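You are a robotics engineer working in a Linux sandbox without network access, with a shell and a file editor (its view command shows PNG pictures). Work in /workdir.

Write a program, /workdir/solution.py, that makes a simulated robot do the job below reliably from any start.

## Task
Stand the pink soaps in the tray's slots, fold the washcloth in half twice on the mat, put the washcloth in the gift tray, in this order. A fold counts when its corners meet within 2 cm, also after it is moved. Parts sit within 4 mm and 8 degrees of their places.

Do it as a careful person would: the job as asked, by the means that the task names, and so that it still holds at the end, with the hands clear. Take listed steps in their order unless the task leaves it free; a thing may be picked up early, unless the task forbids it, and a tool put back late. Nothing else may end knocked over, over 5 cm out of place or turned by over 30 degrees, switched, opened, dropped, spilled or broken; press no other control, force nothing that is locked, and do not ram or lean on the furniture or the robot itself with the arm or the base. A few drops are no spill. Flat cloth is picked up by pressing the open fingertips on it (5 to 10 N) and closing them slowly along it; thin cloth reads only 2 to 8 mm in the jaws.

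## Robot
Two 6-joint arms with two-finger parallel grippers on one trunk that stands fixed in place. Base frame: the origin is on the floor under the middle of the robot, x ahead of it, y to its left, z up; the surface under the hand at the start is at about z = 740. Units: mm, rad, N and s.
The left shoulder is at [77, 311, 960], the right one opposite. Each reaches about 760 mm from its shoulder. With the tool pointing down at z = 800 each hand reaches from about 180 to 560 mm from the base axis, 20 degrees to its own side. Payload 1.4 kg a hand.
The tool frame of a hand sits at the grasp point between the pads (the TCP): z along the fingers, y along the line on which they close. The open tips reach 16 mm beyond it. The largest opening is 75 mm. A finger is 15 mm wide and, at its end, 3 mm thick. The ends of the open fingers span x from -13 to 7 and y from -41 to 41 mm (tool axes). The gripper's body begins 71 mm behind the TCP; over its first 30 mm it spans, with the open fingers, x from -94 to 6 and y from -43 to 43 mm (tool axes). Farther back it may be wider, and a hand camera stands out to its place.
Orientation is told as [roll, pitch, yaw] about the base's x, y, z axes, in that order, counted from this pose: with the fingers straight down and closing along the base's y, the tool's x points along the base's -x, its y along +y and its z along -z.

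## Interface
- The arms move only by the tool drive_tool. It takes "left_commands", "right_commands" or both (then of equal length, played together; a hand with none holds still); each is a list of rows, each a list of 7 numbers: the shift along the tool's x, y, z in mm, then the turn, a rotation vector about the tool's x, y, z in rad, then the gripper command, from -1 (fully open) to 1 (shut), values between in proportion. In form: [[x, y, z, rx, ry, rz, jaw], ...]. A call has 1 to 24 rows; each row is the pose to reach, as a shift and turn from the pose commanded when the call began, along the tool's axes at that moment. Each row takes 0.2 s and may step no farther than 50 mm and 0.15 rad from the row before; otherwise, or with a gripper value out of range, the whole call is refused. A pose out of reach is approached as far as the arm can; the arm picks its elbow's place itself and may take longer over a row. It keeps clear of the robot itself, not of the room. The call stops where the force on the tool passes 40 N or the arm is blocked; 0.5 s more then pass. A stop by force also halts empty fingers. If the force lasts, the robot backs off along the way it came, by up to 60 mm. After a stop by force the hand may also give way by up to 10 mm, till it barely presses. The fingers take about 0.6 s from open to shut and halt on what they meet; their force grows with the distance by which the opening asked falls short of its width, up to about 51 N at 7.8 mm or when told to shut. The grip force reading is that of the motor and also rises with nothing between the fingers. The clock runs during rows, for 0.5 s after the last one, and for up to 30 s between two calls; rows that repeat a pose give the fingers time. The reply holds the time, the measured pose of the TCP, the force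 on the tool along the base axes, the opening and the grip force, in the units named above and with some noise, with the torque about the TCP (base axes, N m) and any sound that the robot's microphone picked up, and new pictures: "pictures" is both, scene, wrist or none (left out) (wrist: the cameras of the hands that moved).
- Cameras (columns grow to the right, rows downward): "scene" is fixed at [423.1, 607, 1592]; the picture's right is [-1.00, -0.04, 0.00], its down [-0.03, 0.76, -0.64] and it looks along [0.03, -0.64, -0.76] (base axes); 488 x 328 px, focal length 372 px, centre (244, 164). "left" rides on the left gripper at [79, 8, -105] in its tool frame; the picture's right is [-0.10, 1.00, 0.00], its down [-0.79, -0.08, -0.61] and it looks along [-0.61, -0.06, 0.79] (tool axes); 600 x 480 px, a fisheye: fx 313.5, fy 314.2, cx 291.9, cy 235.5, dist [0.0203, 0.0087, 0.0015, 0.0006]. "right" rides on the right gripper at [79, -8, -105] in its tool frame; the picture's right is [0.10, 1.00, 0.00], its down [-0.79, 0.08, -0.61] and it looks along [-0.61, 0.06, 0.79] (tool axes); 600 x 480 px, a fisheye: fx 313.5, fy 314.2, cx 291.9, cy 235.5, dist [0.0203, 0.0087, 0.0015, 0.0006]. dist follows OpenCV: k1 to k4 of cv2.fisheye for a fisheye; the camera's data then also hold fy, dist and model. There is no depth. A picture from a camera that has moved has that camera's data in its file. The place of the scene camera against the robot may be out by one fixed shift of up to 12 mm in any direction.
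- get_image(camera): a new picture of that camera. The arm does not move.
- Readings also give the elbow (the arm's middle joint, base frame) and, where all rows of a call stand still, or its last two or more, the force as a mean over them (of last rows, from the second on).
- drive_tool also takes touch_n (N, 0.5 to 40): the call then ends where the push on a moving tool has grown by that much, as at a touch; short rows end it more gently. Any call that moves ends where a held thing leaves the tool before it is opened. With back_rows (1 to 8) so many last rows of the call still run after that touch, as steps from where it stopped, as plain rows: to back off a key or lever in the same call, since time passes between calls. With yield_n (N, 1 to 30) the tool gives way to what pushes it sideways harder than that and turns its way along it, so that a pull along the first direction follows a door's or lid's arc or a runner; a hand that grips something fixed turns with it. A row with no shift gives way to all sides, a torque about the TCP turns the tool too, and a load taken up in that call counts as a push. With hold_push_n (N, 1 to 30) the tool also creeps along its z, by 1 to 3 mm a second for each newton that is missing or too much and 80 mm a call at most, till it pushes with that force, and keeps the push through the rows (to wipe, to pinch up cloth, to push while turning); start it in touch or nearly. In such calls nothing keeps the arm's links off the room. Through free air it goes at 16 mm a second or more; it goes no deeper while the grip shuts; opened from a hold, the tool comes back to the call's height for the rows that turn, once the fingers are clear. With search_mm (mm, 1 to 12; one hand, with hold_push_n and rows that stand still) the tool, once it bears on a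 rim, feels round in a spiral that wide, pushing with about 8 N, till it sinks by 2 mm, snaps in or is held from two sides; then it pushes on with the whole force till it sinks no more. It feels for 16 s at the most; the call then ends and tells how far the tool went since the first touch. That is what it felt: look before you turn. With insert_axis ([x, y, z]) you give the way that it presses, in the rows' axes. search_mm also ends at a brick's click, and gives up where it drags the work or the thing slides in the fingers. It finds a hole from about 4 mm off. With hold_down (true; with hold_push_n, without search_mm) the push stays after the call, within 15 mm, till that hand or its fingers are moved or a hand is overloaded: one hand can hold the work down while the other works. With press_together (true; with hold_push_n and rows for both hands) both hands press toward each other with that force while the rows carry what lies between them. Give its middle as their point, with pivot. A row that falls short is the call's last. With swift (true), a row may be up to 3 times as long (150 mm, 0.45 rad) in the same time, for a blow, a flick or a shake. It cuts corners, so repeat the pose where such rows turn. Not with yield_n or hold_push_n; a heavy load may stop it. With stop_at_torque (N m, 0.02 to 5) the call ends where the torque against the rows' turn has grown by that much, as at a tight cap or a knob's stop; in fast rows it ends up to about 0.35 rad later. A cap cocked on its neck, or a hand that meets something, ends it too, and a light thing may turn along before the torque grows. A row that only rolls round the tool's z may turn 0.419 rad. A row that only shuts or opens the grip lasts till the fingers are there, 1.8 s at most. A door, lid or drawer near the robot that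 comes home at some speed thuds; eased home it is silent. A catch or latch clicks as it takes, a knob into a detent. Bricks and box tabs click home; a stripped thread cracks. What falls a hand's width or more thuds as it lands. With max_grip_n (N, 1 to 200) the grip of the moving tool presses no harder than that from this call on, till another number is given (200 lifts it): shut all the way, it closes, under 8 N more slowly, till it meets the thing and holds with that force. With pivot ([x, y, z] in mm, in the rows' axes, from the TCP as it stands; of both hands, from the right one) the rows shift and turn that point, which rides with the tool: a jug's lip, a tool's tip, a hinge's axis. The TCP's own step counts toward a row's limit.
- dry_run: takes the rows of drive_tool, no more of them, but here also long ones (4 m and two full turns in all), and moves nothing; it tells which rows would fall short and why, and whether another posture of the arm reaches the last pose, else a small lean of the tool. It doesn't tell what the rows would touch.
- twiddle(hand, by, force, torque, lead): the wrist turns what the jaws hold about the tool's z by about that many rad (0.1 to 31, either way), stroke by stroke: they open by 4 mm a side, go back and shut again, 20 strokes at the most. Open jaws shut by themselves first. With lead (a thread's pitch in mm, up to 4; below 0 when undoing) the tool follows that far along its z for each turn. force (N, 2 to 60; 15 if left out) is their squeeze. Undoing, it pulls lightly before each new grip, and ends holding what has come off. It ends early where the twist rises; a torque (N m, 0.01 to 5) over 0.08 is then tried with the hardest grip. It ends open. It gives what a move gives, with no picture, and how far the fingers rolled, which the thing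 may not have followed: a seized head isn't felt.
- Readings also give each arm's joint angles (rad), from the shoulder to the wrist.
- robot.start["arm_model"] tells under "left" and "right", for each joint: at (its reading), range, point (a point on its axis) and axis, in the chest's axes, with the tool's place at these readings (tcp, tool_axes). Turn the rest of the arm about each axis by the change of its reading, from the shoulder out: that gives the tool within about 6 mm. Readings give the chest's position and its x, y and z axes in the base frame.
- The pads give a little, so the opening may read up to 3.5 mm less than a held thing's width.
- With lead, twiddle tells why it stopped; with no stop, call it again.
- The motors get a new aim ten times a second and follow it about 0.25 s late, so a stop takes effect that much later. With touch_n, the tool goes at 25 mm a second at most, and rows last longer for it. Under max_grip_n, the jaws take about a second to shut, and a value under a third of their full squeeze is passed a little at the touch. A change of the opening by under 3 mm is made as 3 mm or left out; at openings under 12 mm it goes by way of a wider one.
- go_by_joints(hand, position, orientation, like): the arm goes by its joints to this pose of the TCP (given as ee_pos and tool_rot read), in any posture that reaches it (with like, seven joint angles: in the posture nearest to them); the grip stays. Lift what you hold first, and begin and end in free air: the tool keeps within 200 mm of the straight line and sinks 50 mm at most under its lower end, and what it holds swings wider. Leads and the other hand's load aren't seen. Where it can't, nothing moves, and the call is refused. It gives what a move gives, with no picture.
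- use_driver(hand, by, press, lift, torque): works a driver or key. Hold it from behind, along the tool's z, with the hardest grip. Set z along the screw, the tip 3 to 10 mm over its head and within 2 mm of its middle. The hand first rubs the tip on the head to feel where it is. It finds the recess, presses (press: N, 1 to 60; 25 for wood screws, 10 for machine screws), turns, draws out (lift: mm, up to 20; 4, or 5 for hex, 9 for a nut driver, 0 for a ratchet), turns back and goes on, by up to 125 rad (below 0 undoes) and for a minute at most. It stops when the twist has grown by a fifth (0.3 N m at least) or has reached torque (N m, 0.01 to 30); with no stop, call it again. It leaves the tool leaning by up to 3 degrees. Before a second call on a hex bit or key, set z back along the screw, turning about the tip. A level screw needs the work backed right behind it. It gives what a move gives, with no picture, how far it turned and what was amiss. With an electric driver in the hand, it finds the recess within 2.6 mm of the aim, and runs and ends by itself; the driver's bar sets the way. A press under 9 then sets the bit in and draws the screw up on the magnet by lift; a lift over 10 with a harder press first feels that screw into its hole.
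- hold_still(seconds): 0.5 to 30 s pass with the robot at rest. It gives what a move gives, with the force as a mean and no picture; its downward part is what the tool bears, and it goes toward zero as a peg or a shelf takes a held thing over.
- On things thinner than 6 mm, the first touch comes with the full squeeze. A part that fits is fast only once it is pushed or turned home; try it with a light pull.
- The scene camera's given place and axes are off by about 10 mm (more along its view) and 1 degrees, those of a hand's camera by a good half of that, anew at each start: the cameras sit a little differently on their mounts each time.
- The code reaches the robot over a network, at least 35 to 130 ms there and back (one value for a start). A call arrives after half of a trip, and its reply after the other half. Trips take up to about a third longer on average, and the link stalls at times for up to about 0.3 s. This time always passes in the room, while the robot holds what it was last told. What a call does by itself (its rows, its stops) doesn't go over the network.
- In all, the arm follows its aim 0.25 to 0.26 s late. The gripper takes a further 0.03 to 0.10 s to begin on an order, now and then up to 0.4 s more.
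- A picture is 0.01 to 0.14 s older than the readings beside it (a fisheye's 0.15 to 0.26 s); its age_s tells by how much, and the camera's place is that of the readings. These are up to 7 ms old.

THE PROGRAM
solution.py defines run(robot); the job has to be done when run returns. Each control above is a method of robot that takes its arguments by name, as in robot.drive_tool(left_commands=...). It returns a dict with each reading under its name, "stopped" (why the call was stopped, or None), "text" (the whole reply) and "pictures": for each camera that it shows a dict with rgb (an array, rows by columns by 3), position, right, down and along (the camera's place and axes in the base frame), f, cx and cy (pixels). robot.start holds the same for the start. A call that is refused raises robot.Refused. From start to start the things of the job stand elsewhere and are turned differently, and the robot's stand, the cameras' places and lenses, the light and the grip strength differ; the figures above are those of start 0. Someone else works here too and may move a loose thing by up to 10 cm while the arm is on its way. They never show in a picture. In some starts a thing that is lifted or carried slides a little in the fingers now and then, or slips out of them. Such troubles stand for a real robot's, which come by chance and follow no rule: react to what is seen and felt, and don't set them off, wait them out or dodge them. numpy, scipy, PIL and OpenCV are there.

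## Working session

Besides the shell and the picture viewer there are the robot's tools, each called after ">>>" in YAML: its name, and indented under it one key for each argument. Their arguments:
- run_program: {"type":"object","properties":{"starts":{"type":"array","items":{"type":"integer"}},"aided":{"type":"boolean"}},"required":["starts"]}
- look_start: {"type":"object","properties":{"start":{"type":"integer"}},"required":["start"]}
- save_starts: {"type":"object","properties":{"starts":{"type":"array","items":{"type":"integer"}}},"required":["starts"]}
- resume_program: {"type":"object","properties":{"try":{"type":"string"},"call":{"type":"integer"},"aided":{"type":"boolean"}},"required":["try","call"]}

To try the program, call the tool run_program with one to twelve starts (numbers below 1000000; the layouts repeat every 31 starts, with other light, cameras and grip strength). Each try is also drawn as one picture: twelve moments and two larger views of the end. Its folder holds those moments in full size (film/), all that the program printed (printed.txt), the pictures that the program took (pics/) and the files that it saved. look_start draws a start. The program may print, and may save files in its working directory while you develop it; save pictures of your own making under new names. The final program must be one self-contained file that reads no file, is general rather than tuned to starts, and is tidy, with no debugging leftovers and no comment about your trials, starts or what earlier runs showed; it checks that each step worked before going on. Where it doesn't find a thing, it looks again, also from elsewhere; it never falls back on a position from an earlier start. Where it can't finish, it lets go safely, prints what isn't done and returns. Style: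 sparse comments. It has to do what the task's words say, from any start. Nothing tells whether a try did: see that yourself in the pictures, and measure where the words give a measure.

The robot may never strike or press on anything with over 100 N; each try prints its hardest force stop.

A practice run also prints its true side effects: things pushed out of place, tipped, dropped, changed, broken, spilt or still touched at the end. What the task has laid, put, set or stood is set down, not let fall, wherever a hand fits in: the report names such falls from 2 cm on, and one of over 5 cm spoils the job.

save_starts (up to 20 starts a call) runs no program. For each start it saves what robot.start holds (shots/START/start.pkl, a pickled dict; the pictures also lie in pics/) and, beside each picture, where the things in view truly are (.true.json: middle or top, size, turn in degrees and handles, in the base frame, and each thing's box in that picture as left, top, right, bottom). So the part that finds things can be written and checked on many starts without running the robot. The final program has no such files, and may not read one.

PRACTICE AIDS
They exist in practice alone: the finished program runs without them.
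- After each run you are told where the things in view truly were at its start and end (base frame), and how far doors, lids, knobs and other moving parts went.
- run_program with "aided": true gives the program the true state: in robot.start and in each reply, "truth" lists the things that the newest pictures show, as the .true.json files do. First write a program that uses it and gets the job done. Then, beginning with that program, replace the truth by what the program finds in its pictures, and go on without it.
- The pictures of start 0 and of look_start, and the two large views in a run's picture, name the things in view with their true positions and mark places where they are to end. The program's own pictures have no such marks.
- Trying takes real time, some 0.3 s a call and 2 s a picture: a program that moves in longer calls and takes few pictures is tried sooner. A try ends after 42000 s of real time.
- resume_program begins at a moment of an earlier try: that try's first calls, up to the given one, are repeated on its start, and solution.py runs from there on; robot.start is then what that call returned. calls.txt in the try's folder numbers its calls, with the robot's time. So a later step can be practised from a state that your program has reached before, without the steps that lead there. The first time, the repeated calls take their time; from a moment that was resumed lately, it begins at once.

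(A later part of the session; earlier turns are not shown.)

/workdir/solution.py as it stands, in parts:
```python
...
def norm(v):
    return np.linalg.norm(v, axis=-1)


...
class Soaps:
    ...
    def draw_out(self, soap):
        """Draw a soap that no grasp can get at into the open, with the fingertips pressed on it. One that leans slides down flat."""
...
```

View /workdir/runs/105_start1009/film.png

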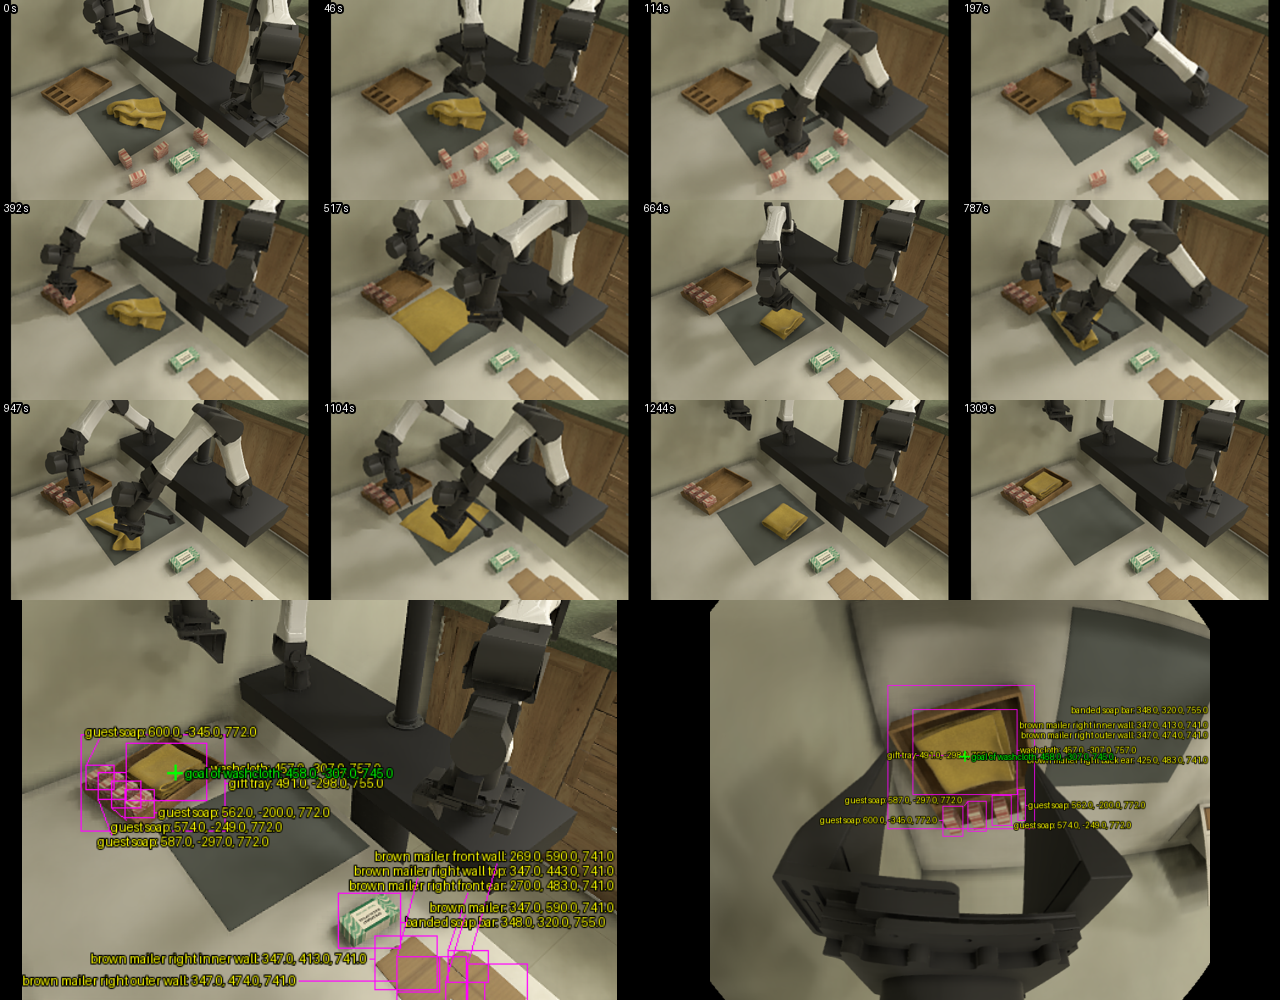

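View /workdir/runs/106_start1010/film.png

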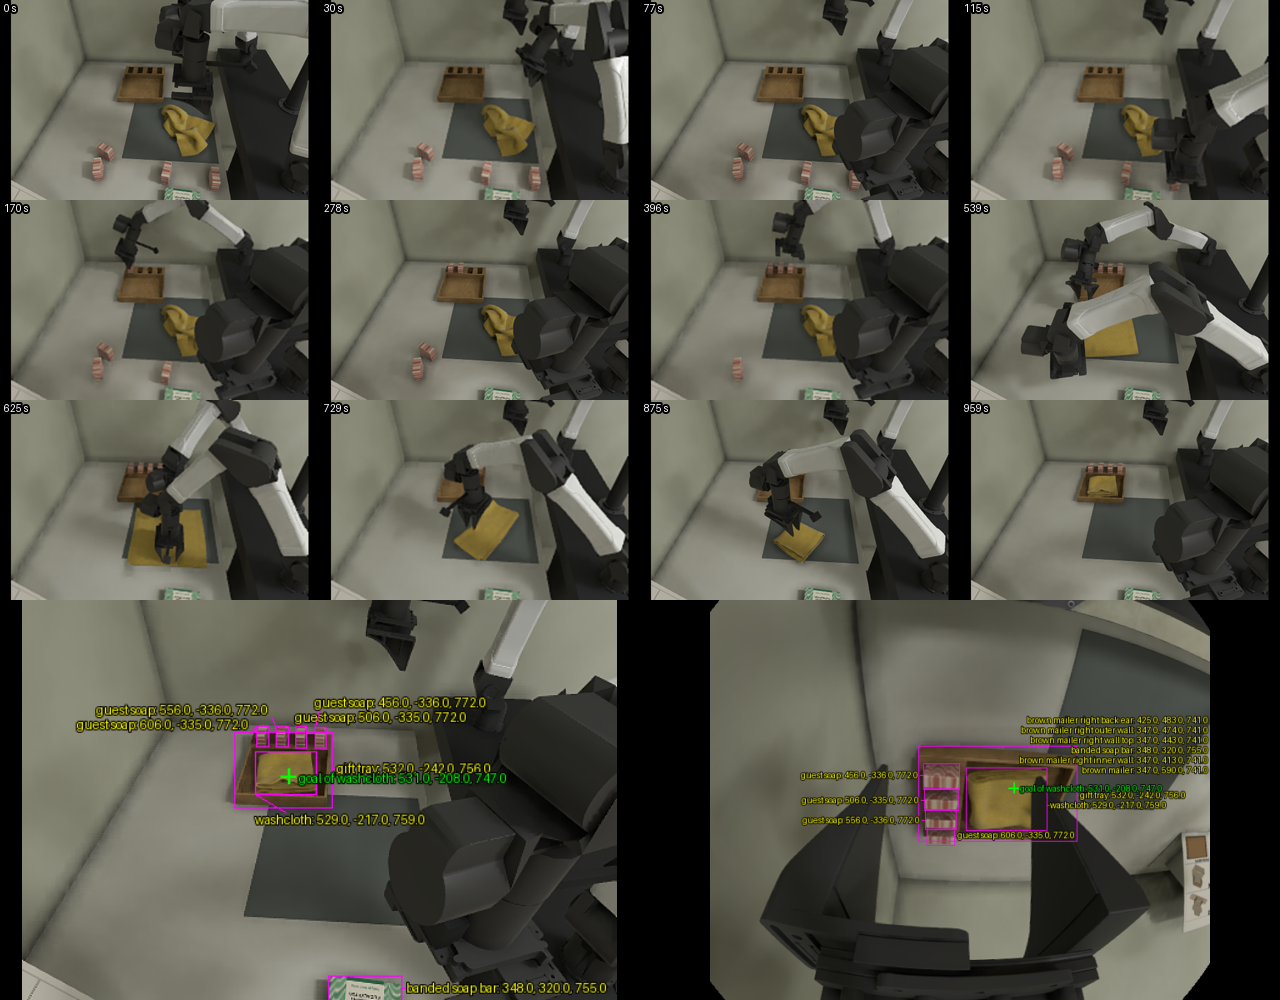

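```bash
cd /workdir && cmp solution.py old/final_5.py && echo same; grep -n -E "^(import|from) " solution.py; echo ---; grep -n -E "open\(|imwrite|imread|pickle|np\.(load|save)|truth|#dev|note\(|sleep" solution.py; echo ---; grep -n "print(" solution.py; echo ---; grep -n "#" solution.py; echo ---; ls runs/106_start1010
```

```text
same
5:import contextlib
6:import copy
7:import functools
8:import itertools
10:import cv2
11:import numpy as np
12:from scipy import ndimage
---
---
2670:        print("Done.")
2673:        print("Not done: %s (%s)." % (", ".join(steps[len(soaps.filled) == len(SLOT_YS):]), trouble))
---
17:# The bench in the mat's frame: its front edge, and the walls behind it and on its right.
29:# The stripes on a soap's broad faces follow one wave: its height every 3 mm across the soap.
46:# ---------------------------------------------------------------- geometry
162:# ---------------------------------------------------------------- arm kinematics
215:# ---------------------------------------------------------------- pictures
364:# ---------------------------------------------------------------- fitting outlines
517:# ---------------------------------------------------------------- finding things
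520:# The turns that leave a soap's shape as it is: onto each of its four edges, and from there end for end.
771:# ---------------------------------------------------------------- the arms
777:# An arm's errors: shift and turn of its base, joint offsets, shift and turn of its camera, play of its first joint.
779:# In this middling posture the errors cancel at the grasp point.
781:# A finger's section at its tip and at its root: z, its ends in x, its thickness.
1192:# ---------------------------------------------------------------- calibration
1326:# ---------------------------------------------------------------- planning the soaps' ways
1331:# Which edge of a soap's pose each edge of each of its twins is, and the other way round.
1434:# ---------------------------------------------------------------- the soaps
1437:# A soap stands either on its slot's floor or, wedged, well over this height above it.
1619:        # A soap that has fallen on the tray may bar the slots, so it goes first.
1652:        # The soft wrist leaves the tray short of where it is led.
1826:# ---------------------------------------------------------------- seeing the cloth
1827:# A frame of the cloth is [x, y, heading, hand]; hand is 1, or -1 where its y axis is mirrored.
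1828:# A stop of the fingers is [x, y, z, the heading along which they close].
2014:# ---------------------------------------------------------------- planning the hands' ways with the cloth
2017:# Cloth is set down this far short of its place, so that being dragged there draws it smooth.
2021:# The second fold lands a little short, as its top layer can be drawn out but hardly pushed back.
2023:# The inner layer creeps out in the second fold; set back by this much at the end that is carried, it does so at both ends alike.
2025:# The ledges along the open side, at the end that is carried and at the one that stays, where it shows the bottom corner.
2027:# A stroked layer springs back by about this much along x and y: if drawn outward, and if pushed inward.
2029:# The topmost corner curls up, so it lies farther in than it looks.
2259:# ---------------------------------------------------------------- the cloth
2315:            # On the smooth wood a stroke slides the whole stack.
2390:            # The lower layers may be hidden, but they can't reach farther from the creases than they are wide.
2659:# ---------------------------------------------------------------- the job
---
calls.txt
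film
film.png
pics
printed.txt
solution.py
```

```bash
cd /workdir
ls runs/106_start1010/pics | grep -c png; ls runs/106_start1010/pics | grep -E "(right|left).png" | tail -8
python3 - <<'E'
import glob, cv2, numpy as np, json, itertools
fs=sorted(glob.glob('runs/106_start1010/pics/*_right.png')+glob.glob('runs/106_start1010/pics/*_left.png'))[-6:]
ims=[cv2.imread(f) for f in fs]
cv2.imwrite('out/end1010.png', np.vstack([np.hstack(ims[:3]),np.hstack(ims[3:])]))
for n,c in {1038:[[596,-69,761],[601,-75,771],[607,-78,775],[606,-72,749]],1009:[[375,-272,765],[377,-266,748],[379,-260,753],[373,-259,762]],1010:[[455,-166,750],[467,-162,774],[457,-160,764],[455,-157,758]]}.items():
    c=np.array(c,float); d=c[:,None]-c
    print(n, 'from above %.1f'%np.linalg.norm(d[...,:2],axis=-1).max(), '3D %.1f'%np.linalg.norm(d,axis=-1).max())
E
```

```text
142
506_right.png
517_right.png
519_right.png
521_right.png
523_right.png
525_right.png
528_right.png
530_right.png
1038 from above 14.2 3D 26.7
1009 from above 13.2 3D 18.1
1010 from above 13.0 3D 27.1
```

View /workdir/out/end1010.png

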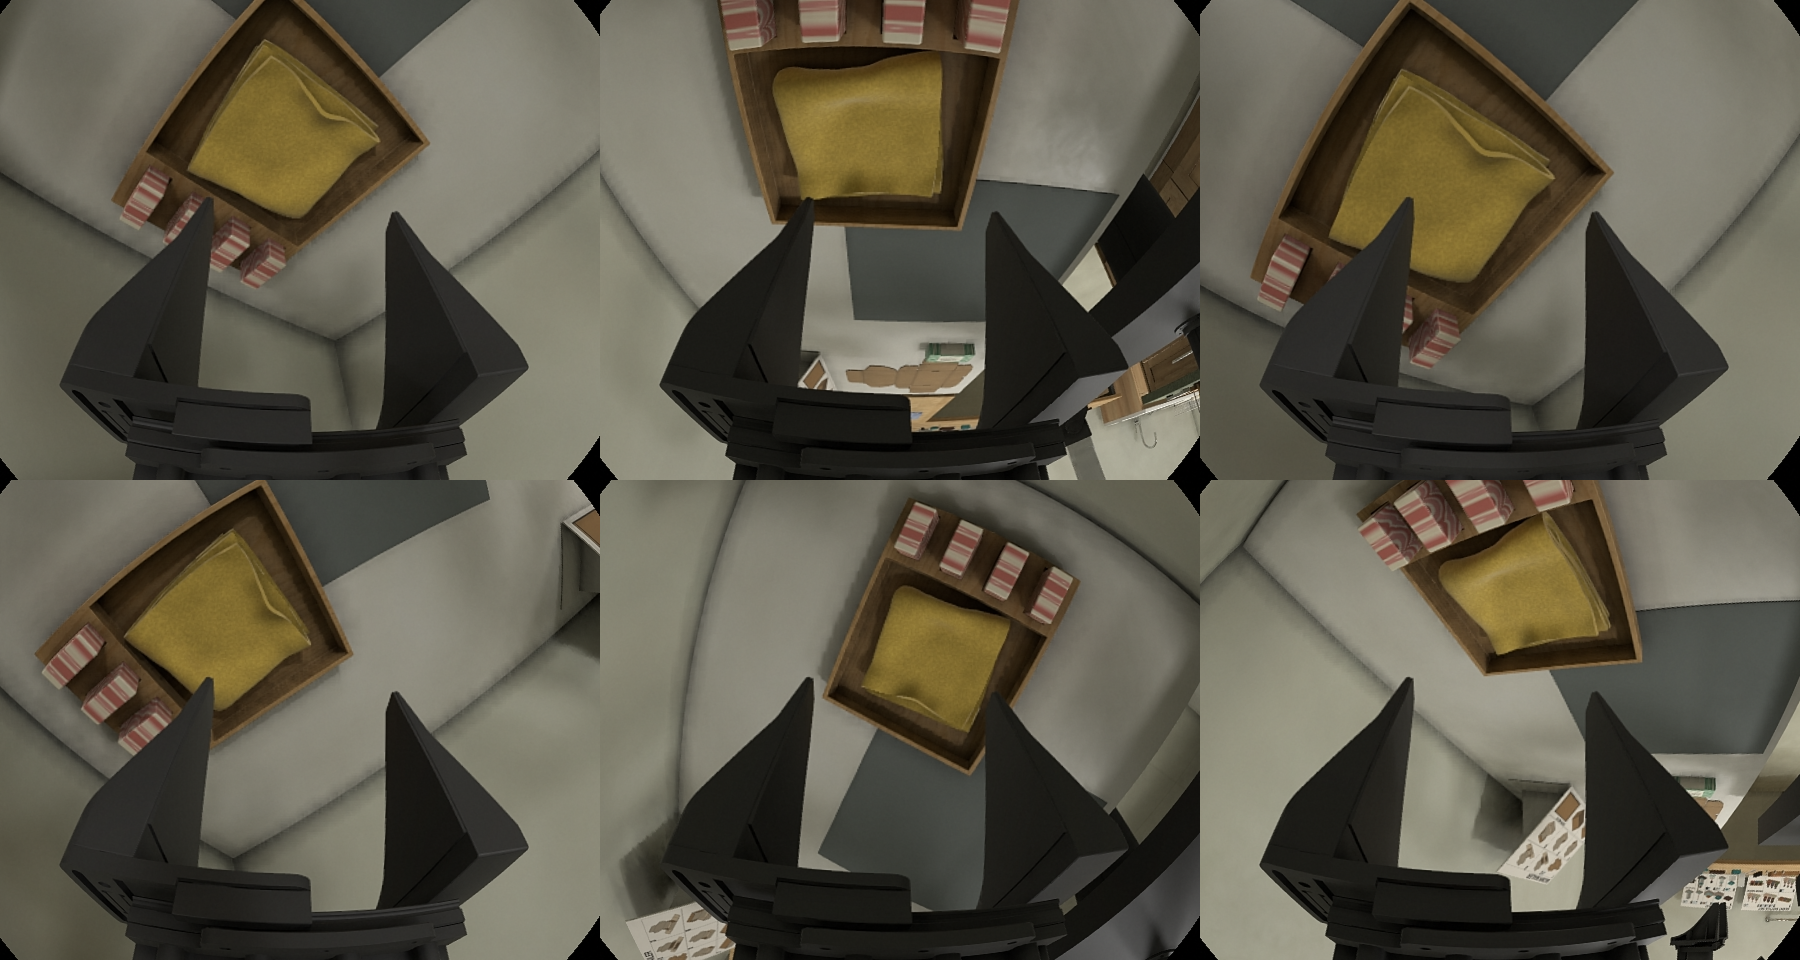

